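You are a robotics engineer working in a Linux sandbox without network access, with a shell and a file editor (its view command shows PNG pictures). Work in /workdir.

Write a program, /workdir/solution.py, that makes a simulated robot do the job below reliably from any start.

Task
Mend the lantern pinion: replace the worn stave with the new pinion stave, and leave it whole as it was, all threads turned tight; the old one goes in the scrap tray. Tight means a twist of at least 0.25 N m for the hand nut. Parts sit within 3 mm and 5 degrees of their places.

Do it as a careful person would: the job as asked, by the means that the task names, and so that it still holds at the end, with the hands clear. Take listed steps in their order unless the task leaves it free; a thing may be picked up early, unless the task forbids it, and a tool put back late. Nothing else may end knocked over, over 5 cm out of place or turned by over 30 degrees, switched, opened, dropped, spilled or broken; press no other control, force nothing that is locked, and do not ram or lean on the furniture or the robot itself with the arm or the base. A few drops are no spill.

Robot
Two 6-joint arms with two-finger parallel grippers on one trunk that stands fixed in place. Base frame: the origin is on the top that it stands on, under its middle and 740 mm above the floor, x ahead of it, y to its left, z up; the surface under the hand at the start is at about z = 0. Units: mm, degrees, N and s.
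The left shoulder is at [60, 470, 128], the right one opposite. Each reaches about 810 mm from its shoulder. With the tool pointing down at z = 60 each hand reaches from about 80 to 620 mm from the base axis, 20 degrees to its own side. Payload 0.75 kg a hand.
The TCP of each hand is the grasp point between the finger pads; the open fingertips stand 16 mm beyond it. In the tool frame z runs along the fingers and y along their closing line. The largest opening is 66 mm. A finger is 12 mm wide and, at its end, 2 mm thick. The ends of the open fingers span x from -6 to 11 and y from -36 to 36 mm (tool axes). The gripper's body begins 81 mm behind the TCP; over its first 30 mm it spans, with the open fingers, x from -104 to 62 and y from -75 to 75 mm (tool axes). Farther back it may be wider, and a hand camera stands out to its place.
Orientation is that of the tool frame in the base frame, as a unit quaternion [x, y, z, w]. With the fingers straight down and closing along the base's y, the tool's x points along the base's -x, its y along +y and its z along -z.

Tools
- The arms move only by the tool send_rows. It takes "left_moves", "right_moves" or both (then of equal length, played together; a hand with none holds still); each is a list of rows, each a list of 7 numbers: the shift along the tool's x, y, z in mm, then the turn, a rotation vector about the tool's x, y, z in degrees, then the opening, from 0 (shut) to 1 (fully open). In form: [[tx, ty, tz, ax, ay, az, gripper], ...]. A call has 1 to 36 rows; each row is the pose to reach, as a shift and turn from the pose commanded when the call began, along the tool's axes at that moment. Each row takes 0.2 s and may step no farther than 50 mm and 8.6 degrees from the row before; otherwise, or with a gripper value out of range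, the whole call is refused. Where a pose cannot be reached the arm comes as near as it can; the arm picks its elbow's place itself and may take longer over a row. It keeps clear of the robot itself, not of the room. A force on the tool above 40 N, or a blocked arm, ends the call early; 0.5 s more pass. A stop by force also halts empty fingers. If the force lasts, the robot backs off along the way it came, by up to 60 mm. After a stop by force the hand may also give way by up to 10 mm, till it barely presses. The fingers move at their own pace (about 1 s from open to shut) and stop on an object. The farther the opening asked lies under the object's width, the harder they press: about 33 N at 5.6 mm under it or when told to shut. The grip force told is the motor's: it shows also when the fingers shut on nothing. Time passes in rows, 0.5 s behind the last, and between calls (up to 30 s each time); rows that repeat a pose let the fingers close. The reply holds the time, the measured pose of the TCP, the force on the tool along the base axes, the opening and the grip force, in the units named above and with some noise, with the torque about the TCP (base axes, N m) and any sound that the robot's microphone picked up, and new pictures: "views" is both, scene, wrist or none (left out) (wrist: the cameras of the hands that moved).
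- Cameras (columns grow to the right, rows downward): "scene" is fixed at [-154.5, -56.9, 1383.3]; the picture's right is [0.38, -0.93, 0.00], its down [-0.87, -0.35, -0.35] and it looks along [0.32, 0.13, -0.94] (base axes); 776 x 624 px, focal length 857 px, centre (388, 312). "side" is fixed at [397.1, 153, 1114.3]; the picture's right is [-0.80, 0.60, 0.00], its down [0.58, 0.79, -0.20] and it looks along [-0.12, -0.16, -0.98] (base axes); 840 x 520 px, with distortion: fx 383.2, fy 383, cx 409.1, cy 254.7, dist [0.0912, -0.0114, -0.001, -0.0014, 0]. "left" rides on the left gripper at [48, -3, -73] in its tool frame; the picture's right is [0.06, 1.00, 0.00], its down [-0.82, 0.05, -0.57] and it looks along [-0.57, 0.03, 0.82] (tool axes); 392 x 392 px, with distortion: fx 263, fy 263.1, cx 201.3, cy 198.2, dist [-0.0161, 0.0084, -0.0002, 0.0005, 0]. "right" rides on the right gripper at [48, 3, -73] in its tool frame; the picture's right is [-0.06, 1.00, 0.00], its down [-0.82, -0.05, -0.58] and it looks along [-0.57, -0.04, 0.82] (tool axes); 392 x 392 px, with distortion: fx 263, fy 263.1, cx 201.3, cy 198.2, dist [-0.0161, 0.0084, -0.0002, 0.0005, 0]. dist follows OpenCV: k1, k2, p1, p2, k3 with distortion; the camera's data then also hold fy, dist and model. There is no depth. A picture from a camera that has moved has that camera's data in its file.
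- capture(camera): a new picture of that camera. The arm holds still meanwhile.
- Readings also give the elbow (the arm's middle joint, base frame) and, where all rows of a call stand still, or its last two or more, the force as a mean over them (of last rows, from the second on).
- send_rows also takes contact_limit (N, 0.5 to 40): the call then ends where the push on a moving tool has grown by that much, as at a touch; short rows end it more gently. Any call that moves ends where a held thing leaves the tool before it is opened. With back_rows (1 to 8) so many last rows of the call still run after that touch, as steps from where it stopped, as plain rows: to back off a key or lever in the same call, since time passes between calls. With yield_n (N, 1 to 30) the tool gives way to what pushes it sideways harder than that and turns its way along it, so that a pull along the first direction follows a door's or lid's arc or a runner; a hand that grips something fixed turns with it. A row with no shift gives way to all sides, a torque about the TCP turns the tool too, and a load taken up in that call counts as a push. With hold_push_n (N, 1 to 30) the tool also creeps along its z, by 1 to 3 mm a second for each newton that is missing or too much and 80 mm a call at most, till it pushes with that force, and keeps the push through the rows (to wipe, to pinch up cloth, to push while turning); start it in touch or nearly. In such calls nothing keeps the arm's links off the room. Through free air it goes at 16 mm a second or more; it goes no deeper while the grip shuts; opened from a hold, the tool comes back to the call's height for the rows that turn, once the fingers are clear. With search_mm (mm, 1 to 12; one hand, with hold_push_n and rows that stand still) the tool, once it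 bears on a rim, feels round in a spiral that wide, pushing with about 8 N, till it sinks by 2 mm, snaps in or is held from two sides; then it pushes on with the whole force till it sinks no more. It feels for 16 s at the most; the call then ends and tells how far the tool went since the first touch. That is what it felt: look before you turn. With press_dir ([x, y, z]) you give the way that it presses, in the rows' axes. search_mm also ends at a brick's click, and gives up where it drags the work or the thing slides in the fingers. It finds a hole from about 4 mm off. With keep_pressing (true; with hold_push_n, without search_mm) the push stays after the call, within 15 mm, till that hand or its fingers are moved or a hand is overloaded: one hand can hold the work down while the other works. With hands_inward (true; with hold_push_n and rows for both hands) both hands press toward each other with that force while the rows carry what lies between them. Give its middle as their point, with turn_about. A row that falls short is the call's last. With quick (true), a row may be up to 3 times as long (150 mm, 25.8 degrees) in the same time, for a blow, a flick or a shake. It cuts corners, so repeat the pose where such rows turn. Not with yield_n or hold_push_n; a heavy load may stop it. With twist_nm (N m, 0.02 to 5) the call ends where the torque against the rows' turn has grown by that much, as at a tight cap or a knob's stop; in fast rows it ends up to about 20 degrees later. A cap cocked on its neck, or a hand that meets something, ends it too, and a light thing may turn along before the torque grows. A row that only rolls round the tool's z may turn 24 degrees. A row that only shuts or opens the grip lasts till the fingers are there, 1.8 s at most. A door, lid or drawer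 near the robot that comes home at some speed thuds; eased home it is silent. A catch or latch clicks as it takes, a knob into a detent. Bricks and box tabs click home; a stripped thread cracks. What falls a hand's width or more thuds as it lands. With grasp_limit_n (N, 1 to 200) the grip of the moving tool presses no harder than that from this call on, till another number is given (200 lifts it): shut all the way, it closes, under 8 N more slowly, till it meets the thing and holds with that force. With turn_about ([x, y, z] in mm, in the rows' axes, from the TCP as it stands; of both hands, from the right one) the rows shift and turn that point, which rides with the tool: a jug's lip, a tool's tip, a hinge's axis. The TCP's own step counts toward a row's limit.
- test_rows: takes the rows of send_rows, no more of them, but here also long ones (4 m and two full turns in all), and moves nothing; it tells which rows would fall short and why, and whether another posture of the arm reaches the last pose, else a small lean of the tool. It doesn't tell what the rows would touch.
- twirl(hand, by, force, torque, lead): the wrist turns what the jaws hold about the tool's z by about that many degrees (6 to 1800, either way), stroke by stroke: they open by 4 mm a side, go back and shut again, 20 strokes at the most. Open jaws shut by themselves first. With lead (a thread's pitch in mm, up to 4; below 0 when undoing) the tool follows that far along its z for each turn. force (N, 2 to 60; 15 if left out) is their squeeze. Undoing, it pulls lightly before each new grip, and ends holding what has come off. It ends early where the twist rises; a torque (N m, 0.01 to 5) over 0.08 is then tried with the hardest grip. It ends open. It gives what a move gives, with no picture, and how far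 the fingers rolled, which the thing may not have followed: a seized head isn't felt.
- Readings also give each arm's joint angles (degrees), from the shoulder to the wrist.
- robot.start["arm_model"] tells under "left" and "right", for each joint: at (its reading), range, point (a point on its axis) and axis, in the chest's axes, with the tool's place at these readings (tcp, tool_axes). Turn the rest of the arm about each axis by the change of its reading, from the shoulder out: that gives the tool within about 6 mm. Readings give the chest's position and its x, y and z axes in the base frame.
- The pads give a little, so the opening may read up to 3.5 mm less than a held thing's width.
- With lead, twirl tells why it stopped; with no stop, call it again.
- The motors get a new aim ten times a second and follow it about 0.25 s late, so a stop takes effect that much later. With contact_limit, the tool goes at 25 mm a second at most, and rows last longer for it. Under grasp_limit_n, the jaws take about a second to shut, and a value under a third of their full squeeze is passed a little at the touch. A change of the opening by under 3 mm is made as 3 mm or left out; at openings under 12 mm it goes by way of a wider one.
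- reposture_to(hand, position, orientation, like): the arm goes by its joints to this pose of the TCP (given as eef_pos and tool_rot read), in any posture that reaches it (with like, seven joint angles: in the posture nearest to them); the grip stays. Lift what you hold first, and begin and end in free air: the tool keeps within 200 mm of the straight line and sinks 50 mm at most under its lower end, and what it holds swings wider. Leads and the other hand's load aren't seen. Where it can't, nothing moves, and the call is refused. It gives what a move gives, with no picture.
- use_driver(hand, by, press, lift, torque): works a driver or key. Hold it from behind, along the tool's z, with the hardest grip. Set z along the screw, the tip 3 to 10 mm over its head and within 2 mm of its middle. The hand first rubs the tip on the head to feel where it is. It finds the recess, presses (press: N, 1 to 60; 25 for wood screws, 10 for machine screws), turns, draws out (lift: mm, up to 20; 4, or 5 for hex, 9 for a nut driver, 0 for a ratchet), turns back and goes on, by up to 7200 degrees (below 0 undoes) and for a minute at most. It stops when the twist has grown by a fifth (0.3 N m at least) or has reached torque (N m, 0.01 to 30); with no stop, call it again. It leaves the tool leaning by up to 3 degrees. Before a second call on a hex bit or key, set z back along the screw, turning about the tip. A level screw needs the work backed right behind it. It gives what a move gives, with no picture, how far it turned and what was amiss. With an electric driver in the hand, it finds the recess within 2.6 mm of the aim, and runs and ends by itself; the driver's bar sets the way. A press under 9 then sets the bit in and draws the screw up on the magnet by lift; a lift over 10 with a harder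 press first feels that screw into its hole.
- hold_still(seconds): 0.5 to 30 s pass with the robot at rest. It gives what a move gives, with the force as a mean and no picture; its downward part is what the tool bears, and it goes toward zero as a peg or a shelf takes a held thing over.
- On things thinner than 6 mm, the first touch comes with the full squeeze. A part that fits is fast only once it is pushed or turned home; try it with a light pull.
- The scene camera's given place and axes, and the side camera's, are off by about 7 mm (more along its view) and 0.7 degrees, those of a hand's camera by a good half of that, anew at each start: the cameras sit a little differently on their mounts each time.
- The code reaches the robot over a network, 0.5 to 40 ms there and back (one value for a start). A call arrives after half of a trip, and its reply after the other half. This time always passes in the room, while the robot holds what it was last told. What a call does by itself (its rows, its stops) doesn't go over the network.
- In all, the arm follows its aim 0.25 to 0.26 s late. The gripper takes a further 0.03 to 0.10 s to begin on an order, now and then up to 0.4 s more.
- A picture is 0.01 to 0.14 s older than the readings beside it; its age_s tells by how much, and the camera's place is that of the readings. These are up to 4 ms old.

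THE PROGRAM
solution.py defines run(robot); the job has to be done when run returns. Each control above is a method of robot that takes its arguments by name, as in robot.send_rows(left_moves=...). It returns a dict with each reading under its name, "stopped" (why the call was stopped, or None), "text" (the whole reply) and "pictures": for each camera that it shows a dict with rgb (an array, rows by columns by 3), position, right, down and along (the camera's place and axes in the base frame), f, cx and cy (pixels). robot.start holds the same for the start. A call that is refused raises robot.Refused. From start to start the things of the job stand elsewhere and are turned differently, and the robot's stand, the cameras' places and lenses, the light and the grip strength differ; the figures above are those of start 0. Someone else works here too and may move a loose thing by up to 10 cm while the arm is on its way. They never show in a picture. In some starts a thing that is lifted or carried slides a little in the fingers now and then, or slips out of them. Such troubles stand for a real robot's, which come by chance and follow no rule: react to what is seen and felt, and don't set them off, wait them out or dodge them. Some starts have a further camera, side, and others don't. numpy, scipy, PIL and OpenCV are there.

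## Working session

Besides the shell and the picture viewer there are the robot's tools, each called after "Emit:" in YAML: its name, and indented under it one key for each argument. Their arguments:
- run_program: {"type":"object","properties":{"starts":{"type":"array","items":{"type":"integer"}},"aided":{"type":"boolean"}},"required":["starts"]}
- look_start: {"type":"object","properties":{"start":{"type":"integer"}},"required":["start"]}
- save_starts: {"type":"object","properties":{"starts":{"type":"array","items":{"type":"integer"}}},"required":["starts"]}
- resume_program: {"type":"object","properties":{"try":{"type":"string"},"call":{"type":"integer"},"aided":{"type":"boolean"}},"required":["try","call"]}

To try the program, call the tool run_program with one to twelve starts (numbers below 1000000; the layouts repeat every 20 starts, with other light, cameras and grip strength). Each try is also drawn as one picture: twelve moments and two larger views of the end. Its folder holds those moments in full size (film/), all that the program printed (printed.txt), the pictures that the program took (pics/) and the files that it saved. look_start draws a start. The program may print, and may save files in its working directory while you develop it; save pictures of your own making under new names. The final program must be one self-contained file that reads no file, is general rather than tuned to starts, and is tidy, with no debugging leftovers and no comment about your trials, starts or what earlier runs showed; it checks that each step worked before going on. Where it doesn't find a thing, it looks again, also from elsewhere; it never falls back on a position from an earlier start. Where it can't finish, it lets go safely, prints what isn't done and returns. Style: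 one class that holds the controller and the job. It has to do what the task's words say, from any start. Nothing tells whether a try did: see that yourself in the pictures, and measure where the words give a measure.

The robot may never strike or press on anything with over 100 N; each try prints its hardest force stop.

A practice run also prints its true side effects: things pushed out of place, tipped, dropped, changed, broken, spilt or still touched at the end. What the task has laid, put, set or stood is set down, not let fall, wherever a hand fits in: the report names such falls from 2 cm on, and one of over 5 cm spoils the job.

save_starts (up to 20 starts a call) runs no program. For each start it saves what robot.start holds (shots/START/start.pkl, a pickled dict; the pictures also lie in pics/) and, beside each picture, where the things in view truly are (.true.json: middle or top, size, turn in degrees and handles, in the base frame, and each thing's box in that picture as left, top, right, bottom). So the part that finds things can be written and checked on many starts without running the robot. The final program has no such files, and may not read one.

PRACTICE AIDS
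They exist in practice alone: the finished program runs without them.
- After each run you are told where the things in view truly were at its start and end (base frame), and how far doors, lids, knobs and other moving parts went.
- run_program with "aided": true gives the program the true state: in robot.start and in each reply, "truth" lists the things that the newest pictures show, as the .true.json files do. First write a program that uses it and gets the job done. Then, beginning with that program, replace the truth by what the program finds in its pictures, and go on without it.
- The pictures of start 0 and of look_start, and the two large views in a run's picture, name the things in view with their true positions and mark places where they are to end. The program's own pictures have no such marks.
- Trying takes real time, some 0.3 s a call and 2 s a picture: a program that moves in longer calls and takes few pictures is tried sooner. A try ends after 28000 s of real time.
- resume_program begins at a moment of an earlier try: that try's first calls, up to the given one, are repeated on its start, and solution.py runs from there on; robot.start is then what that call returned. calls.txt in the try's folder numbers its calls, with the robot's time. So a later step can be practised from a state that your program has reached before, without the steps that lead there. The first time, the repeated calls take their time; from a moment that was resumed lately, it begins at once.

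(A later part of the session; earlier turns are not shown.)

```bash
cd /workdir && cat src/a_geo.py src/b_vis.py
```

```text
import functools
from types import SimpleNamespace as Record

import cv2
import numpy as np
from scipy.spatial.transform import Rotation

cv2.setNumThreads(1)

UP = np.array([0.0, 0.0, 1.0])
NONE = np.zeros(3)
Trouble = RuntimeError


# ---------------------------------------------------------------- poses (4 x 4, mm)

def unit(v):
    v = np.asarray(v, float)
    return v / (np.linalg.norm(v, axis=-1, keepdims=True) + 1e-12)


def skew(v):
    return np.array([[0, -v[2], v[1]], [v[2], 0, -v[0]], [-v[1], v[0], 0.0]])


def turn(rotvec):
    return cv2.Rodrigues(np.asarray(rotvec, float))[0]


def rotvec(R):
    return Rotation.from_matrix(R).as_rotvec()


def pose(p=NONE, R=None):
    T = np.eye(4)
    T[:3, 3] = p
    if R is not None:
        T[:3, :3] = R
    return T


def upright(x, y, z, yaw=0.0):
    return pose([x, y, z], turn(UP * yaw))


def inv(T):
    return pose(-T[:3, :3].T @ T[:3, 3], T[:3, :3].T)


def apply(T, points):
    return np.asarray(points, float) @ T[:3, :3].T + T[:3, 3]


def step(d):
    """The pose for a shift and a rotation vector."""
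    return pose(d[:3], turn(d[3:]))


def gap(A, B):
    """Shift and rotation vector that lead from A to B, in A's axes."""
    D = inv(A) @ B
    return np.r_[D[:3, 3], rotvec(D[:3, :3])]


def adjoint(T):
    R = T[:3, :3]
    return np.block([[R, skew(T[:3, 3]) @ R], [np.zeros((3, 3)), R]])


def yaw_of(T):
    return np.arctan2(T[1, 0], T[0, 0])


def tilt_of(T):
    """Degrees between a pose's z and the vertical."""
    return np.degrees(np.arccos(min(1.0, abs(T[2, 2]))))


def wrap(angle, period=2 * np.pi):
    return (angle + period / 2) % period - period / 2


def spread(mm, degrees):
    """Standard deviations of a pose as a 6 x 6 factor; each argument is one number or three."""
    return np.diag(np.r_[np.ones(3) * mm, np.radians(np.ones(3) * degrees)])
# ---------------------------------------------------------------- shapes

# How the colour changes across an edge, from outside to inside.
DARK = np.array([-0.6, -0.4, 0.0])
LIGHT = -DARK
WARM = np.array([1.0, -0.6, -0.4])
RED = np.array([1.0, -1.0, 0.0])
ANY = NONE


def edge(points, tangents, key, radius=0.0, front=NONE, back=NONE, tag=0):
    """Rows of edge points: place, tangent (the inside lies to its left), radius of rounding, colour
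    key, a face that must be turned to the camera, one that must be turned away, and a tag."""
    rows = np.zeros((len(points), 17))
    rows[:, 0:3], rows[:, 3:6], rows[:, 6] = points, unit(tangents), radius
    rows[:, 7:10], rows[:, 10:13], rows[:, 13:16], rows[:, 16] = key, front, back, tag
    return rows


def line(a, b, n, key, **more):
    a, b = np.asarray(a, float), np.asarray(b, float)
    return edge(a + np.outer((np.arange(n) + 0.5) / n, b - a), b - a, key, **more)


def spokes(n, start=0.5):
    a = (np.arange(n) + start) * 2 * np.pi / n
    return np.c_[np.cos(a), np.sin(a), np.zeros(n)]


def ring(centre, r, n, key, side=0, face=UP, **more):
    """A level circle; side 1 keeps the half whose wall is seen and -1 the other half."""
    out = spokes(n)
    return edge(np.asarray(centre) + r * out, np.cross(face, out), key, front=face, back=-side * out, **more)


def foot(centre, r, n, key, face=UP, **more):
    """The far end of a round wall, where the wall is seen."""
    out = spokes(n)
    return edge(np.asarray(centre) + r * out, np.cross(face, out), key, front=out, back=-face, **more)


def sides(z0, z1, r, n, key, **more):
    """The outline of an upright cylinder."""
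    return np.vstack([line(UP * z0, UP * z1, n, key, radius=r, **more), line(UP * z1, UP * z0, n, key, radius=r, **more)])


def block(x, y, hx, hy, z0, z1, pitch, key, radius=0.0, crease=None, feet=True, tag=0):
    """The outline of a box with rounded edges, and the creases of its top."""
    corners = np.array([[1, -1], [1, 1], [-1, 1], [-1, -1], [1, -1]]) * [hx - radius, hy - radius] + [x, y]
    top, low, rows = UP * (z1 - radius), UP * (z0 + radius), []
    for a, b in zip(corners, corners[1:]):
        along = unit(np.r_[b - a, 0])
        out = np.cross(along, UP)
        a, b = np.r_[a, 0] + 2 * along, np.r_[b, 0] - 2 * along
        n = max(2, round(np.linalg.norm(b - a) / pitch))
        rows.append(line(a + top, b + top, n, key, radius=radius, front=UP, back=out, tag=tag))
        if feet:
            rows.append(line(a + low, b + low, n, key, radius=radius, front=out, tag=tag + 1))
        if crease is not None:
            rows.append(line(a + top, b + top, n, crease, front=UP, back=-out, tag=tag + 2))
    return np.vstack(rows)


def cylinder(z0, z1, r):
    return np.eye(4), z0, z1, r, None


def box(x, y, z0, z1, hx, hy):
    return pose([x, y, 0]), z0, z1, hx, hy


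def shape(edges=(), solids=()):
    return Record(edges=np.vstack([np.zeros((0, 17)), *edges]), solids=list(solids))


def placed(thing, T, edges=True):
    """The shape as it stands at T; without its edges it only hides other things."""
    rows = thing.edges.copy() if edges else thing.edges[:0].copy()
    rows[:, 0:3] = apply(T, rows[:, 0:3])
    for k in (3, 10, 13):
        rows[:, k:k + 3] = rows[:, k:k + 3] @ T[:3, :3].T
    return shape([rows], [(T @ solid[0], *solid[1:]) for solid in thing.solids])


def joined(things):
    return shape([thing.edges for thing in things], [solid for thing in things for solid in thing.solids])


def outline(thing, eye):
    """The edge points as they lie for a camera at eye, and which of them face it."""
    e = thing.edges
    d = e[:, 0:3] - eye
    across = d - np.sum(d * e[:, 3:6], 1, keepdims=True) * e[:, 3:6]
    s = np.minimum(e[:, 6:7] / np.linalg.norm(across, axis=1, keepdims=True), 1)
    points = e[:, 0:3] + e[:, 6:7] * (unit(np.cross(d, e[:, 3:6])) * np.sqrt(1 - s * s) - s * unit(across))
    return points, (np.sum(d * e[:, 10:13], 1) <= 0) & (np.sum(d * e[:, 13:16], 1) >= 0)


def hidden(solids, eye, points, grow):
    """Which points lie behind the solids, grown by so much, for a camera at eye."""
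    behind = np.zeros(len(points), bool)
    for T, z0, z1, a, b in solids:
        o, d = (eye - T[:3, 3]) @ T[:3, :3], (points - eye) @ T[:3, :3]
        d = np.where(np.abs(d) < 1e-9, 1e-9, d)
        ends = (np.array([z0 - grow, z1 + grow]) - o[2]) / d[:, 2:3]
        first, last = np.maximum(ends.min(1), 0), np.minimum(ends.max(1), 1)
        if b is None:
            A, B = np.sum(d[:, :2] ** 2, 1), d[:, :2] @ o[:2]
            root = np.sqrt(np.maximum(B * B - A * (o[:2] @ o[:2] - (a + grow) ** 2), 0))
            first, last = np.maximum(first, (-B - root) / A), np.minimum(last, (-B + root) / A)
        else:
            for k, half in enumerate((a + grow, b + grow)):
                ends = (np.array([-half, half]) - o[k]) / d[:, k:k + 1]
                first, last = np.maximum(first, ends.min(1)), np.minimum(last, ends.max(1))
        behind |= first < last
    return behind


def distances(solid, points):
    T, z0, z1, a, b = solid
    p = (points - T[:3, 3]) @ T[:3, :3]
    level = np.hypot(p[:, :1], p[:, 1:2]) - a if b is None else np.abs(p[:, :2]) - [a, b]
    d = np.hstack([level, np.maximum(z0 - p[:, 2:], p[:, 2:] - z1)])
    return np.linalg.norm(np.maximum(d, 0), axis=1) + np.minimum(d.max(1), 0)


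def clearance(solids, points, most=40.0):
    """The least distance of the points from the solids, up to most; below 0 if one lies inside."""
    for solid in solids:
        if distances(solid, points[::23]).min() < most + 60:
            most = min(most, distances(solid, points).min())
    return most


def girth(thing):
    return max(solid[3] for solid in thing.solids)


def skin(thing):
    """Points all over a round shape."""
    return np.vstack([apply(T, r * spokes(6 + int(r) // 2) + UP * z)
                      for T, z0, z1, r, _ in thing.solids for z in np.linspace(z0, z1, 2 + int(z1 - z0) // 12)])


# ---------------------------------------------------------------- pictures

def picture(data):
    rgb = np.asarray(data["rgb"])
    axes = np.array([data["right"], data["down"], data["along"]], float).T
    return Record(rgb=rgb, image=cv2.GaussianBlur(rgb.astype(np.float32), (0, 0), 0.7),
                  size=np.array(rgb.shape[1::-1]), f=np.array([data["f"], data.get("fy", data["f"])], float),
                  centre=np.array([data["cx"], data["cy"]], float) - 0.5,
                  dist=np.array(data.get("dist", np.zeros(5)), float),
                  eye=pose(data["position"], Rotation.from_matrix(axes).as_matrix()),
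                  blind=np.zeros(rgb.shape[:2], np.uint8), solids=[], slopes={})


def project(pic, points):
    """Pixels of points that are given in the camera's frame."""
    xy = points[..., :2] / np.maximum(points[..., 2:], 1.0)
    k1, k2, p1, p2, k3 = pic.dist
    x, y = xy[..., 0], xy[..., 1]
    r2 = np.minimum(x * x + y * y, 3.0)
    g = 1 + r2 * (k1 + r2 * (k2 + r2 * k3))
    bent = np.stack([x * g + 2 * p1 * x * y + p2 * (r2 + 2 * x * x),
                     y * g + p1 * (r2 + 2 * y * y) + 2 * p2 * x * y], -1)
    return bent * pic.f + pic.centre


def spot(pic, pixels, z):
    """Where the rays through these pixels come down to the height z."""
    K = np.array([[pic.f[0], 0, pic.centre[0]], [0, pic.f[1], pic.centre[1]], [0, 0, 1]])
    xy = cv2.undistortPoints(np.asarray(pixels, float).reshape(-1, 1, 2), K, pic.dist).reshape(-1, 2)
    rays = np.c_[xy, np.ones(len(xy))] @ pic.eye[:3, :3].T
    return pic.eye[:3, 3] + rays * (z - pic.eye[2, 3]) / np.minimum(rays[:, 2:], -1e-3)


def shows(pic, pixels, margin=3):
    at = np.round(pixels).astype(int)
    inside = ((at >= margin) & (at < pic.size - margin)).all(-1)
    at = np.clip(at, 0, pic.size - 1)
    return inside & (pic.blind[at[..., 1], at[..., 0]] == 0)


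def sample(pic, pixels):
    pixels = np.asarray(pixels, np.float32)
    out = cv2.remap(pic.image, pixels.reshape(len(pixels), -1, 2), None, cv2.INTER_LINEAR,
                    borderMode=cv2.BORDER_REPLICATE)
    return out.reshape(pixels.shape[:-1] + (3,))


def lay(pic, thing, T, others=(), clip=True):
    """The edge points in sight of a shape at T: their numbers, places in the shape, pixels and outward
    normals. others are solids, in the same frame as T, that may stand in the way."""
    view = inv(pic.eye) @ T
    eye = inv(view)[:3, 3]
    points, ok = outline(thing, eye)
    ahead = apply(view, points)
    pixels = project(pic, ahead)
    ok &= ahead[:, 2] > 15
    if clip:
        ok &= shows(pic, pixels)
    index = np.flatnonzero(ok)
    index = index[~hidden(thing.solids, eye, points[index], -0.8)]
    index = index[~hidden([*others, *pic.solids], pic.eye[:3, 3], apply(T, points[index]), -0.4)]
    along = unit(project(pic, ahead[index] + 0.1 * thing.edges[index, 3:6] @ view[:3, :3].T) - pixels[index])
    return index, points[index], pixels[index], np.c_[-along[:, 1], along[:, 0]]


def crossings(pic, pixels, normals, keys, reach):
    """Up to three edges along each normal: how far out they lie and how strong they are."""
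    offsets = np.arange(-reach - 1.5, reach + 1.51, 0.5)
    along = np.c_[normals[:, 1], -normals[:, 0]]
    grid = pixels[:, None] + offsets[None, :, None] * normals[:, None]
    colour = sum(sample(pic, grid + s * along[:, None]) for s in (-1, 0, 1)) / 3
    change = (colour[:, :-4] - colour[:, 4:]) / 2
    keyed = np.einsum("nkc,nc->nk", change, keys)
    slope = np.where(keys.any(1)[:, None], keyed, np.linalg.norm(change, axis=2) / 1.7)
    left, mid, right = slope[:, :-2], slope[:, 1:-1], slope[:, 2:]
    level = 0.03 * colour[:, 3:-3].max(2) + 1.0
    strength = np.where((mid > left) & (mid >= right), mid / level, 0)
    place = offsets[3:-3] + 0.25 * (left - right) / np.minimum(left - 2 * mid + right, -1e-6)
    best = np.argsort(-strength, 1)[:, :3]
    return np.take_along_axis(place, best, 1), np.take_along_axis(strength, best, 1)


def matches(pic, thing, T, others, reach):
    """A shape's edge points in a picture, each with the picture's edges near it."""
    index, points, pixels, normals = lay(pic, thing, T, others)
    if len(index) < 4:
        return None
    places, strengths = crossings(pic, pixels, normals, thing.edges[index, 7:10], reach)
    return Record(pic=pic, index=index, points=points, pixels=pixels, normals=normals, places=places,
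                  trust=np.where(strengths > 0.6, strengths / (strengths + 1.5), 0))


def misfit(match, T, width):
    """How many pixels each point lies from its likeliest edge, its weight, and how it moves with the pose."""
    view = inv(match.pic.eye) @ T
    ahead = apply(view, match.points)
    miss = match.places - np.sum((project(match.pic, ahead) - match.pixels) * match.normals, 1)[:, None]
    weight = match.trust / (1 + (miss / width) ** 2) ** 2
    pick = np.arange(len(miss)), weight.argmax(1)
    n = match.normals * match.pic.f / ahead[:, 2:]
    push = np.c_[n, -np.sum(n * ahead[:, :2], 1) / ahead[:, 2]] @ view[:3, :3]
    match.pic.last = (match.index, match.points, miss[pick], weight[pick])  # DEV
    return miss[pick], weight[pick], np.c_[push, np.cross(match.points, push)]


def fit(pics, thing, T, doubt, others=(), reaches=(5, 3, 2), start=None):
    """Moves a shape from T (or from start, near it) onto the pictures' edges, within the doubt, a 6 x k
    factor in its own axes. Tells its pose, what the edges say of that pose, and how many agree."""
    moved = np.zeros(doubt.shape[1]) if start is None else start
    here = T @ step(doubt @ moved)
    for reach in reaches:
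        found = [match for match in (matches(pic, thing, here, others, reach) for pic in pics) if match]
        if not found:
            return Record(T=T, info=np.zeros((6, 6)), pull=np.zeros(6), seen=0, good=0, share=0.0, moved=0 * moved, start=T)
        for width in (0.8 * reach, 0.5 * reach, 0.4 * reach):
            miss, weight, J = map(np.concatenate, zip(*[misfit(match, here, width) for match in found]))
            weight = weight / (0.35 * reach) ** 2
            info, pull = J.T @ (J * weight[:, None]), J.T @ (miss * weight)
            change = np.linalg.solve(doubt.T @ info @ doubt + np.eye(len(moved)), doubt.T @ pull - moved)
            moved = moved + change
            here = T @ step(doubt @ moved)
            pull = pull - info @ doubt @ change
    good = (np.abs(miss) < 1.0) & (weight > 0)
    return Record(T=here, info=info, pull=pull, seen=len(good), good=int(good.sum()), share=good.mean(), moved=moved, start=T)


def agreement(pic, pixels, normals, keys, blur):
    """For edge points (one row for each trial), how well each lies on an edge of its kind: 0 to 1."""
    if blur not in pic.slopes:
        soft = cv2.GaussianBlur(pic.image, (0, 0), blur)
        level = (0.03 * soft.max(2, keepdims=True) + 1.0) / (0.6 + 0.5 * blur)
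        pic.slopes[blur] = np.concatenate([cv2.Sobel(soft, -1, 1, 0, ksize=1) / 2 / level,
                                           cv2.Sobel(soft, -1, 0, 1, ksize=1) / 2 / level], 2)
    at = np.clip(np.round(pixels).astype(int), 0, pic.size - 1)
    g = pic.slopes[blur][at[..., 1], at[..., 0]]
    nx, ny = normals[..., 0:1].astype(np.float32), normals[..., 1:2].astype(np.float32)
    across, along = -(g[..., :3] * nx + g[..., 3:] * ny), g[..., :3] * ny - g[..., 3:] * nx
    keyed, keys = keys.any(1), keys.astype(np.float32)
    a = np.where(keyed, np.sum(across * keys, -1), np.linalg.norm(across, axis=-1) / 1.7)
    b = np.where(keyed, np.abs(np.sum(along * keys, -1)), np.linalg.norm(along, axis=-1) / 1.7)
    a = np.maximum(a - b, 0)
    return a / (a + 1.5) * shows(pic, pixels)


def settle(pic, points, pixels, T, doubt):
    """How far along the doubt a shape has to go from T to bring these points to these pixels."""
    view, moved = inv(pic.eye) @ T, np.zeros(doubt.shape[1])
    for _ in range(3):
        here = project(pic, apply(view @ step(doubt @ moved), points))
        J = np.stack([(project(pic, apply(view @ step(doubt @ (moved + 0.01 * e)), points)) - here).ravel() * 100
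                      for e in np.eye(len(moved))], 1)
        weight = 2.0 / len(points)
        moved += np.linalg.solve(weight * J.T @ J + np.eye(len(moved)), weight * J.T @ (pixels - here).ravel() - moved)
    return moved


def search(pic, thing, T, doubt, reach, others=(), keep=4, rolls=(0,), scales=(1,)):
    """Like fit, but first tries the shape up to reach pixels away from where T puts it."""
    index, points, pixels, normals = lay(pic, thing, T, others, clip=False)
    near = (np.abs(pixels - pic.centre) < pic.centre + reach).all(1)
    chosen = np.flatnonzero(near)[::max(1, int(near.sum()) // 160)]
    if len(chosen) < 6:
        return fit([pic], thing, T, doubt, others)
    points, pixels, normals = points[chosen], pixels[chosen], normals[chosen]
    keys, middle = thing.edges[index[chosen], 7:10], pixels.mean(0)
    span = np.arange(-reach, reach + 1, 3.0)
    shifts = np.stack(np.meshgrid(span, span), -1).reshape(-1, 1, 2)
    trials = []
    for roll in rolls:
        R = turn(UP * np.radians(roll))[:2, :2]
        for scale in scales:
            moved = (pixels - middle) @ R.T * scale + middle + shifts
            score = agreement(pic, moved, normals @ R.T, keys, 1.8).sum(1)
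            grid = score.reshape(len(span), -1).astype(np.float32)
            peaks = np.flatnonzero(grid >= cv2.dilate(grid, np.ones((3, 3))))
            trials += [(score[k], moved[k]) for k in peaks[np.argsort(-score[peaks])[:keep]]]
    trials.sort(key=lambda trial: -trial[0])
    fits = [fit([pic], thing, T, doubt, others, start=settle(pic, points, goal, T, doubt)) for _, goal in trials[:keep]]
    return max(fits + [fit([pic], thing, T, doubt, others)], key=lambda found: found.good)


def scores(pic, thing, poses, blur=1.8, most=90):
    """How well the picture's edges bear out a shape at each of many poses."""
    e = thing.edges[::max(1, len(thing.edges) // most)]
    total = []
    for views in np.array_split(inv(pic.eye) @ poses, 1 + len(poses) // 1500):
        R = views[:, :3, :3].transpose(0, 2, 1).astype(np.float32)
        d, along, front, back = (e[:, k:k + 3].astype(np.float32) @ R for k in (0, 3, 10, 13))
        d += views[:, None, :3, 3]
        facing = (np.sum(d * front, 2) <= 0) & (np.sum(d * back, 2) >= 0) & (d[..., 2] > 15)
        if e[:, 6].any():
            d += e[:, 6:7] * unit(np.cross(d, along))
        pixels = project(pic, d)
        ahead = unit(project(pic, d + 0.1 * along) - pixels)
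        agree = agreement(pic, pixels, ahead[..., ::-1] * [-1, 1], e[:, 7:10], blur)
        total.append(np.sum((agree - 0.12 * shows(pic, pixels)) * facing, 1))
    return np.concatenate(total)


def peaks(score, poses, keep, apart):
    """The best of the poses, no two of them nearer to each other than apart."""
    marks, score, best = poses[:, :3, 3:] + poses[:, :3, :3] * 25, score.copy(), []
    while len(best) < keep and np.isfinite(score.max()):
        best.append(score.argmax())
        score[np.abs(marks - marks[best[-1]]).max((1, 2)) < apart] = -np.inf
    return poses[best]


def hunt(pics, thing, poses, doubt, others=(), keep=5, apart=2.0, blur=1.8):
    """Fits a shape from the most promising of many poses; tells the best fit."""
    score = sum(scores(pic, thing, poses, blur) for pic in pics)
    return max((fit(pics, thing, T, doubt, others) for T in peaks(score, poses, keep, apart)), key=merit)


def merit(found):
    return found.good - 0.5 * (found.seen - found.good)


def poses_of(*spans):
    """Poses for all combinations of shifts along x, y, z and turns about them, in degrees."""
    rows = lattice(*spans)
    poses = np.tile(np.eye(4), (len(rows), 1, 1))
    poses[:, :3, 3], poses[:, :3, :3] = rows[:, :3], Rotation.from_rotvec(rows[:, 3:], degrees=True).as_matrix()
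    return poses


def products(A, B):
    return (A[:, None] @ B[None]).reshape(-1, 4, 4)


def lattice(*spans):
    """All combinations of the values in the spans, one in each row."""
    return np.stack(np.meshgrid(*[np.atleast_1d(np.asarray(span, float)) for span in spans]), -1).reshape(-1, len(spans))


def around(reach, pitch):
    return np.arange(-(reach // pitch), reach // pitch + 1) * pitch
```

```bash
cd /workdir && cat src/c_parts.py src/d_arm.py
```

```text
# ---------------------------------------------------------------- the things (each about its own foot)

BOARD_TOP = 12.0
SHAFT_TOP = 206.0
TENON_TOP = 147.0
THREAD_TOP = 187.0
PITCH = 1.75
SOCKETS = 41.0 * spokes(6) + UP * 61.0
HOLDER_HOLES = np.array([[10.0, -205.1, BOARD_TOP], [10.0, -255.1, BOARD_TOP]]
                        + [[100.0, -280.4 + 50.1 * k, BOARD_TOP] for k in range(-2, 3)])


def lobes(z, face, key, side=0, wall=False, tag=0):
    """The hand nut's six lobes at one height: like ring, or with wall like foot."""
    out = spokes(72)
    wave = np.cos(6 * np.arctan2(out[:, 1], out[:, 0]))
    points = out * (17.9 + 1.7 * wave + 0.3 * wave ** 2)[:, None]
    along = unit(np.roll(points, -1, 0) - np.roll(points, 1, 0))
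    normal = np.cross(along, UP)
    front, back = (normal, -face) if wall else (face, -side * normal)
    return edge(points + UP * z, along * face[2], key, front=front, back=back, tag=tag)


STAND = shape(
    [block(0, 0, 75, 85, BOARD_TOP, 47.9, 6, WARM, radius=4.3, tag=1),
     *[ring([58.05 * a, 68.05 * b, 49.1], 5.6, 12, DARK, tag=4) for a in (-1, 1) for b in (-1, 1)],
     ring(UP * 72.5, 57.6, 64, LIGHT, side=1, tag=5), foot(UP * 61, 57.8, 64, DARK, tag=7),
     *[ring([x, y, 74], 6.15, 14, DARK, tag=6) for x, y, _ in SOCKETS],
     sides(80, 160, 8, 10, ANY, tag=51), sides(170, 203, 5.7, 8, ANY, tag=52)],
    [box(0, 0, BOARD_TOP, 47, 74.5, 84.5), cylinder(46, 60, 48), cylinder(60, 74, 57.5), cylinder(74, 165, 8),
     cylinder(165, SHAFT_TOP, 6)])
BOARD = shape(
    [block(10, -230.1, 16.9, 42.1, BOARD_TOP, 23.7, 8, WARM, crease=LIGHT, feet=False, tag=20),
     block(100, -280.4, 17.1, 117.2, BOARD_TOP, 23.7, 10, WARM, crease=LIGHT, feet=False, tag=24),
     *[ring([x, y, 23.7], 6.2, 10, DARK, tag=27) for x, y, _ in HOLDER_HOLES],
     block(54.3, 0, 174, 468, 0, BOARD_TOP, 20, -WARM, feet=False, tag=28)],
    [box(10, -230.1, BOARD_TOP, 23.7, 16.9, 42.1), box(100, -280.4, BOARD_TOP, 23.7, 17.1, 117.2)])
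DISC = shape(
    [ring(UP * 15.3, 57.8, 80, LIGHT, side=1, tag=8), ring(UP * 16, 57.9, 80, WARM, side=-1, tag=9),
     foot(UP * 1.2, 57.8, 48, DARK, tag=10), foot(UP * 14.6, 57.8, 48, DARK, face=-UP, tag=19),
     ring(UP * 1.2, 57.8, 48, LIGHT, side=1, face=-UP, tag=53),
     *[ring([x, y, 16], 6.15, 14, DARK, tag=11) for x, y, _ in SOCKETS],
     *[ring([x, y, 0], 6.15, 10, DARK, face=-UP, tag=42) for x, y, _ in SOCKETS],
     foot(UP * 16.1, 18.85, 32, DARK, tag=12), sides(18, 32, 18.85, 4, DARK, tag=13),
     ring(UP * 33.9, 18.85, 32, ANY, tag=17), ring(UP * 33.9, 8.4, 20, DARK, tag=18)],
    [cylinder(0, 16, 58), cylinder(16, 34, 19)])
WASHER = shape(
    [ring(UP * 8, 22, 48, ANY, tag=30), foot(NONE, 22, 40, ANY, tag=31), ring(UP * 8, 6.5, 16, ANY, tag=32),
     ring(NONE, 22, 48, ANY, face=-UP, tag=33), foot(UP * 8, 22, 40, ANY, face=-UP, tag=34), sides(1, 7, 22, 3, ANY, tag=35)],
    [cylinder(0, 8, 22)])
NUT = shape(
    [lobes(17.7, UP, ANY, side=-1, tag=36), lobes(17, UP, ANY, side=1, tag=37), lobes(4, UP, ANY, wall=True, tag=38),
     ring(UP * 17.6, 6.3, 16, ANY, tag=39), lobes(17.6, -UP, ANY, wall=True, tag=43), lobes(4, -UP, ANY, side=-1, tag=44)],
    [cylinder(0, 4, 12), cylinder(4, 18, 16.5)])
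CAP = shape(
    [sides(1, 14, 11, 6, RED, tag=14), ring(UP * 15.5, 11, 24, RED, side=-1, tag=15), foot(NONE, 11, 24, RED, tag=16)],
    [cylinder(0, 20, 11)])
STAVE = shape(
    [sides(15, 71, 8.45, 12, ANY, tag=40), sides(3, 12, 6, 3, ANY, tag=41), sides(74, 83, 6, 3, ANY, tag=41),
     foot(UP * 13, 8.45, 14, ANY, tag=46), ring(UP * 73, 8.45, 14, ANY, tag=47), ring(UP * 86, 4, 10, ANY, side=-1, tag=48),
     foot(UP * 86, 4, 10, ANY, face=-UP, tag=49), foot(NONE, 4, 10, ANY, tag=50)],
    [cylinder(2, 84, 6), cylinder(13, 73, 8.5)])
TRAY = shape(
    [*[line([a * 53.5, b * 66, 32], [a * 53.5, 0, 32], 10, ANY, tag=60) for a in (-1, 1) for b in (-1, 1)],
     *[line([a * 46, b * 73.5, 32], [0, b * 73.5, 32], 7, ANY, tag=60) for a in (-1, 1) for b in (-1, 1)],
     block(0, 0, 50.5, 70.5, 0, 5, 10, ANY, crease=ANY, feet=False, tag=61)],
    [*[box(a * 53.5, 0, 0, 31, 1.5, 75) for a in (-1, 1)], *[box(0, b * 73.5, 0, 31, 55, 1.5) for b in (-1, 1)]])
TRAY_FLOOR = 4.0
# What the hands keep clear of besides: the table, the robot's mast, and whatever stands behind the board.
TABLE = [box(0, 0, -50, 4, 2000, 2000), cylinder(0, 95, 58), box(-90, 0, 0, 900, 118, 30)]
BEYOND = shape([], [box(492, 0, 0, 330, 200, 600)])


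def fingers(width):
    """The fingers' edges as the hand's camera sees them, in the tool's frame."""
    rows = []
    for side in (1, -1):
        for a, b, n in (([-1.4, 0, 16], [7.4, 0, 16], 6), ([-18.4, 4.6, -30], [-2.3, 0.1, 14.6], 24),
                        ([8.3, 2.5, 14.6], [15.4, 17.6, -20], 20)):
            a, b = (np.array([a, b]) + [0, width / 2, 0]) * [1, side, 1]
            rows.append(line(b, a, n, DARK) if side > 0 else line(a, b, n, DARK))
    return shape(rows)


def hand_points(width):
    """Points all over the gripper at this opening, in the tool's frame."""
    points = []
    for back in (0, 4, 8, 13, 18, 24, 30, 38, 46, 54, 62, 70, 78, 86):
        xs = np.linspace(-2 - 0.37 * back, 8 + 0.24 * back, 3 + back // 12)
        ys = width / 2 + np.linspace(0.05 * back, 2.5 + 0.44 * back, 2 + back // 20)
        points += [[x, side * y, 16 - back] for x in xs for y in ys for side in (1, -1)]
    for low, high in (([-104, -75, -111], [62, 75, -81]), ([36, -24, -110], [84, 24, -62]), ([-45, -45, -230], [45, 45, -111])):
        grid = np.stack(np.meshgrid(*[np.linspace(a, b, 2 + (b - a) // 14) for a, b in zip(low, high)]), -1).reshape(-1, 3)
        points += list(grid[((grid == low) | (grid == high)).any(1)])
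    return np.array(points, float)


def hand_shape(width):
    """The gripper as solids, in the tool's frame."""
    solids = [box(-21, 0, -111, -81, 83, 75), box(60, 0, -110, -62, 24, 24), box(0, 0, -230, -111, 45, 45)]
    for near, far in ((0, 8), (8, 18), (18, 32), (32, 52), (52, 75), (75, 97)):
        solids += [box(3 - 0.065 * far, side * (width / 2 + 1.25 + 0.22 * far), 16 - far, 16 - near, 5 + 0.305 * far, 1.25 + 0.22 * far)
                   for side in (1, -1)]
    return shape([], solids)


# For each kind of part: its shape and height; the heights of its foot in the pinion and where it first
# meets the pinion; the height over its foot at which it is gripped, its width in the fingers and how wide
# they open for it; after how many degrees it looks the same (0 if round); and the hand's turns against it
# at which the grip is square.
KINDS = {
    "cap": Record(shape=CAP, height=20, seat=196, mouth=SHAFT_TOP, grip=11, width=20.5, opening=44, period=0,
                  squares=np.arange(22.5, 360, 45)),
    "nut": Record(shape=NUT, height=18, seat=176, mouth=SHAFT_TOP, grip=11, width=34, opening=56, period=60,
                  squares=np.arange(0, 360, 60)),
    "washer": Record(shape=WASHER, height=8, seat=168, mouth=SHAFT_TOP, grip=8.5, width=40, opening=64, period=0,
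                     squares=np.arange(22.5, 360, 45)),
    "disc": Record(shape=DISC, height=34, seat=134, mouth=SHAFT_TOP, grip=26, width=34.6, opening=58, period=60,
                   squares=np.arange(22.5, 360, 45)),
    "stave": Record(shape=STAVE, height=86, seat=61, mouth=74, grip=66, width=16, opening=29, period=0,
                    squares=np.arange(0, 360, 10)),
    "tray": Record(shape=TRAY, height=32, period=180),
}


STACK = ("cap", "nut", "washer", "disc")
PINION = joined([STAND, *[placed(KINDS[kind].shape, pose(UP * KINDS[kind].seat), kind != "nut") for kind in STACK],
                 *[placed(STAVE, pose(socket)) for socket in SOCKETS]])
# What of the pinion looks the same however it is turned.
ROUND = shape([ring(UP * 149.5, 57.8, 40, LIGHT, side=1), ring(UP * 150, 57.9, 40, WARM, side=-1), foot(UP * 135, 57.8, 32, DARK),
               ring(UP * 176, 22, 20, ANY), placed(CAP, pose(UP * KINDS["cap"].seat)).edges[::2]])


def find_pinion(pic, doubt):
    """Where the whole pinion stands on its board, by a picture whose camera is off by the doubt (a factor
    in its own axes): the pose and its level variance, or None."""
    whole = joined([PINION, BOARD])
    places = poses_of(np.arange(120, 640, 5), around(540, 5), 0, 0, 0, 0)
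    places = places[shows(pic, project(pic, apply(inv(pic.eye), places[:, :3, 3] + UP * 150)), 10)]
    if not len(places):
        return None
    places = peaks(scores(pic, ROUND, places, 2.0), places, 6, 25.0)
    poses = products(places, poses_of(around(4, 4), around(4, 4), 0, 0, 0, np.arange(0, 360, 4)))
    best = None
    for T in peaks(scores(pic, whole, poses, 2.5, 200), poses, 8, 5.0):
        loose = np.c_[spread(50, 10)[:, [0, 1, 5]], adjoint(inv(T) @ pic.eye) @ doubt]
        found = fit([pic], whole, T, loose, reaches=(7, 5, 3, 2))
        if best is None or merit(found) > merit(best):
            best, place = found, T @ step(loose[:, :3] @ found.moved[:3])
            variance = 2500 * np.trace(np.linalg.inv(loose.T @ found.info @ loose + np.eye(9))[:2, :2])
    pic.about = best  # DEV
    return (place, variance) if best.good > 150 and best.share > 0.45 else None


def new_part(name, kind, T, mounted=False, landmark=False):
    return Record(name=name, kind=kind, T=T, mounted=mounted, landmark=landmark, in_hand=None, last=None, **vars(KINDS[kind]))


def rests(part):
    """The poses in which a part can lie about a point of a level surface, in all turns that differ."""
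    flat = poses_of(0, 0, 0, 0, 0, np.arange(0, part.period or 1, 6 if part.period > 90 else 12))
    on_side = pose([-part.height / 2, 0, girth(part.shape)], turn([0, np.pi / 2, 0]))
    over = flat @ pose(UP * part.height, turn([np.pi, 0, 0]))
    return {"cap": np.concatenate([flat, over, poses_of(0, 0, 0, 0, 0, np.arange(0, 360, 24)) @ on_side]),
            "nut": np.concatenate([flat, over]), "disc": np.concatenate([flat, over]),
            "stave": poses_of(0, 0, 0, 0, 0, np.arange(0, 180, 6)) @ on_side}.get(part.kind, flat)


def middle_of(part, T):
    return apply(T, UP * part.height / 2)
# ---------------------------------------------------------------- an arm's geometry

JOINTS = [0, 1, 3, 4, 5, 6]
FULL_OPENING = 66.0
PAD = np.array([3.0, 0.0, 10.0])
# What is unknown of an arm: joint offsets, joint sag, place of its foot, seat of its camera.
ARM_DOUBT = np.r_[np.radians([2, 1.2, 1.2, 3.5, 3.5, 3.5] + [0.5] * 6), 15, 15, 3, [4.5] * 3, np.radians([0.4] * 3)]
ARM_REST = np.r_[0.4, 0.4, 0.5, np.radians([0.1] * 3)]
SIGHT_FLOOR = np.r_[0.15, 0.15, 0.2, np.radians([0.08] * 3)]


def reading(reply, hand):
    return pose(reply[hand + "_eef_pos"], Rotation.from_quat(reply[hand + "_tool_rot"]).as_matrix())


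def new_arm(start, hand):
    told = start["arm_model"][hand]
    chest = pose(start["chest position"], Rotation.from_matrix(np.array(start["chest axes"]).T).as_matrix())
    mount = inv(reading(start, hand)) @ picture(start["pictures"][hand]).eye
    return Record(hand=hand, at=np.radians(told["at"])[JOINTS], range=np.radians(told["range"])[JOINTS],
                  points=apply(chest, np.array(told["point"])[JOINTS]),
                  axes=unit(np.array(told["axis"])[JOINTS]) @ chest[:3, :3].T,
                  tool=chest @ pose(told["tcp"], Rotation.from_matrix(np.array(told["tool_axes"]).T).as_matrix()),
                  mount=mount, errors=np.zeros(len(ARM_DOUBT)), errors_cov=np.diag(ARM_DOUBT ** 2),
                  sights=[], finger_sights=[], weights=np.zeros((0, 6)), held=None,
                  command=reading(start, hand), opening=FULL_OPENING)


def chain(arm, q):
    """The tool's pose at joint angles q, and the joints' points and axes."""
    T, points, axes = np.eye(4), np.zeros((6, 3)), np.zeros((6, 3))
    for j in range(6):
        points[j], axes[j] = apply(T, arm.points[j]), T[:3, :3] @ arm.axes[j]
        R = turn(arm.axes[j] * (q[j] - arm.at[j]))
        T = T @ pose(arm.points[j] - R @ arm.points[j], R)
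    return T @ arm.tool, points, axes


def jacobian(T, points, axes):
    """Shift and turn of the tool, in its own axes, for a turn of each joint."""
    return np.vstack([(np.cross(axes, T[:3, 3] - points) @ T[:3, :3]).T, (axes @ T[:3, :3]).T])


def model(arm, q):
    """The tool's pose at the read angles q with the errors known so far, and how it changes with them."""
    T, points, axes = chain(arm, q)
    ends = np.vstack([points, T[:3, 3]])
    weight = np.array([axes[j] @ np.cross(UP, ends[j + 1:].mean(0) - points[j]) for j in range(6)]) / 300
    T, points, axes = chain(arm, q + arm.errors[:6] + arm.errors[6:12] * weight)
    J = jacobian(T, points, axes)
    T[:3, 3] += arm.errors[12:15]
    return T, np.c_[J, J * weight, np.vstack([T[:3, :3].T, np.zeros((3, 3))]), np.zeros((6, 6))]


def camera_seat(arm):
    return arm.mount @ step(arm.errors[15:])


def likeness(arm, q, when=-1):
    """How near the posture q, at the time of the sight number when, is to each sight: 0 to 1."""
    apart = (np.array([sight.q for sight in arm.sights]).reshape(-1, 6) - q) / np.radians([20, 20, 35, 25, 35, 70])
    d = np.sqrt(3) * np.linalg.norm(apart, axis=1)
    order = np.arange(len(d))
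    return (1 + d) * np.exp(-d) * (0.6 + 0.4 * 0.6 ** np.abs(order - order[when:][:1]))


def true_pose(arm, q):
    return model(arm, q)[0] @ step(likeness(arm, q) @ arm.weights)


def camera_doubt(arm, q):
    """A 6 x 6 factor of what is unknown of the camera's pose at q, in the tool's axes."""
    J = model(arm, q)[1]
    J[:, 15:] = adjoint(camera_seat(arm))
    return np.linalg.cholesky(J @ arm.errors_cov @ J.T + np.diag((1.5 * ARM_REST) ** 2))


def calibrate(arm):
    """Finds the arm's errors from all sights; what is left over is kept for postures near each sight."""
    n = len(arm.sights)
    near = np.array([likeness(arm, sight.q, k) for k, sight in enumerate(arm.sights)]).reshape(n, n)
    for _ in range(3 if n < 4 else 1):
        seat = camera_seat(arm)
        across = adjoint(seat)
        info, pull = np.diag(ARM_DOUBT ** -2.0), -arm.errors / ARM_DOUBT ** 2
        for sight in arm.finger_sights:
            sure = np.linalg.inv(sight.cov)
            info[15:, 15:] += across.T @ sure @ across
            pull[15:] += across.T @ sure @ gap(np.eye(4), sight.eye @ inv(seat))
        J, miss = np.zeros((6 * n, len(ARM_DOUBT))), np.zeros(6 * n)
        noise = np.kron(near, np.diag(ARM_REST ** 2))
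        for k, sight in enumerate(arm.sights):
            rows = slice(6 * k, 6 * k + 6)
            T, J[rows] = model(arm, sight.q)
            J[rows, 15:], miss[rows] = across, gap(T, sight.eye @ inv(seat))
            noise[rows, rows] += sight.cov
        solved = np.linalg.solve(noise, np.c_[J, miss]) if n else np.zeros((0, len(ARM_DOUBT) + 1))
        arm.errors_cov = np.linalg.inv(info + J.T @ solved[:, :-1])
        change = arm.errors_cov @ (pull + J.T @ solved[:, -1])
        arm.errors = arm.errors + change
        arm.weights = (solved[:, -1] - solved[:, :-1] @ change).reshape(n, 6) * ARM_REST ** 2


def sight_of(found, T, tool, eye, q):
    """What a fit of a shape that truly stands at T tells of the camera's pose; tool and eye are as they
    were taken to be."""
    into = adjoint(inv(found.T) @ tool)
    loose = np.diag(np.r_[[20.0] * 3, np.radians([8.0] * 3)] ** -2)
    cov = np.linalg.inv(into.T @ found.info @ into + loose)
    rest = tool @ step(-cov @ into.T @ found.pull) @ inv(tool)
    return Record(q=q, eye=T @ inv(found.T) @ rest @ eye, cov=2 * cov + np.diag(SIGHT_FLOOR ** 2))


def angles_for(arm, goal, q, truly=True):
    """Joint angles near q that bring the tool to goal (truly, or as read), or None if there are none."""
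    q = np.array(q)
    weigh = np.r_[1, 1, 1, 200, 200, 200]
    for _ in range(40):
        if truly:
            T, J = model(arm, q)
            T, J = T @ step(likeness(arm, q) @ arm.weights), J[:, :6]
        else:
            T, points, axes = chain(arm, q)
            J = jacobian(T, points, axes)
        miss, J = gap(T, goal) * weigh, J * weigh[:, None]
        if np.abs(miss).max() < 0.02:
            return q
        change = np.linalg.solve(J.T @ J + 25 * np.eye(6), J.T @ miss)
        q = np.clip(q + change * min(1, 0.5 / np.abs(change).max()), *arm.range.T)
    return None


def read_angles(arm, reply):
    """The joint angles of a reply, sharpened by its pose of the tool."""
    q = np.radians(reply[arm.hand + "_joint angles"])[JOINTS]
    T, points, axes = chain(arm, q)
    weigh = np.r_[[1 / 0.1] * 3, [1 / 0.001] * 3]
    J = jacobian(T, points, axes) * weigh[:, None]
    return q + np.linalg.solve(J.T @ J + np.eye(6) / np.radians(0.06) ** 2, J.T @ (gap(T, reading(reply, arm.hand)) * weigh))


def blind_fingers(pic, tool, width):
    """Marks what the fingers hide of a hand's picture."""
    view = inv(pic.eye) @ tool
    finger = [[-2.4, -0.6, 16.8], [8.8, -0.6, 16.8], [8.8, 2.6, 16.8], [21, 29, -43], [21, 5, -43], [-31, 7, -62], [-31, 40, -62]]
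    slide = [[20, 14, -27], [20, 70, -27], [26, 70, -40], [26, 14, -40], [-31, 70, -62], [-31, 14, -62]]
    for side in (1, -1):
        for corners in (finger, slide):
            pixels = project(pic, apply(view, (np.array(corners) + [0, width / 2, 0]) * [1, side, 1]))
            cv2.fillConvexPoly(pic.blind, cv2.convexHull(np.round(pixels).astype(np.int32)), 1)


def tool_at(point, yaw, lean=0.0):
    """The tool with the middle of its pads at a point, its camera looking toward yaw, its tip leaning that way."""
    return pose(point, turn(UP * yaw) @ turn([0, np.pi - lean, 0])) @ pose(-PAD)


def heading(arm, point):
    return np.arctan2(point[1] - arm.points[0, 1], point[0] - arm.points[0, 0])


def raised(T, by):
    return pose(UP * by) @ T


def posture(arm, goal):
    """The plain posture, elbow up, for a true pose of the tool, or None if it is out of reach."""
    T, points, axes = chain(arm, np.zeros(6))
    upper, fore = points[2] - points[1], np.linalg.norm(points[4] - points[2])
    wrist = apply(goal, -UP * np.linalg.norm(T[:3, 3] - points[4])) - points[1]
    a, slant = np.linalg.norm(upper), np.arctan2(upper[0], upper[2])
    cosine = (wrist @ wrist - a * a - fore * fore) / (2 * a * fore)
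    if cosine > 1.05:
        return None
    bend = np.arccos(np.clip(cosine, -0.99, 0.99))
    reach = np.arctan2(np.hypot(*wrist[:2]), wrist[2]) - np.arctan2(fore * np.sin(bend), a + fore * np.cos(bend))
    q = np.r_[np.arctan2(wrist[1], wrist[0]) * np.sign(axes[0, 2]), reach - slant, bend + slant, 0, 0, 0]
    rest = chain(arm, q)[0][:3, :3].T @ goal[:3, :3]
    q[3:] = np.arctan2(rest[1, 2], rest[0, 2]), np.arccos(np.clip(rest[2, 2], -1, 1)), np.arctan2(rest[2, 1], -rest[2, 0])
    q[[3, 5]] *= np.sign(axes[[3, 5], 2])
    return angles_for(arm, goal, np.clip(q, *arm.range.T))


def ease(arm, goal):
    """How many degrees the joints keep from their limits at a pose, the elbow from being straight."""
    q = posture(arm, goal)
    if q is None:
        return -1.0
    return np.degrees(min((q - arm.range[:, 0]).min(), (arm.range[:, 1] - q).min(), q[2] - np.radians(14), q[4] - np.radians(15)))


def perch(arm, yaw):
    """A high pose near the arm's own foot."""
    return tool_at(arm.points[0] * [1, 1, 0] + [290 * np.cos(yaw), 290 * np.sin(yaw), 320], yaw, np.radians(10))


def facing(tool):
    """The yaw that tool_at was given."""
    return np.arctan2(-tool[0, 1], tool[1, 1])


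def lean_of(tool):
    return np.degrees(np.arctan2(-tool[2, 0], -tool[2, 2]))
```

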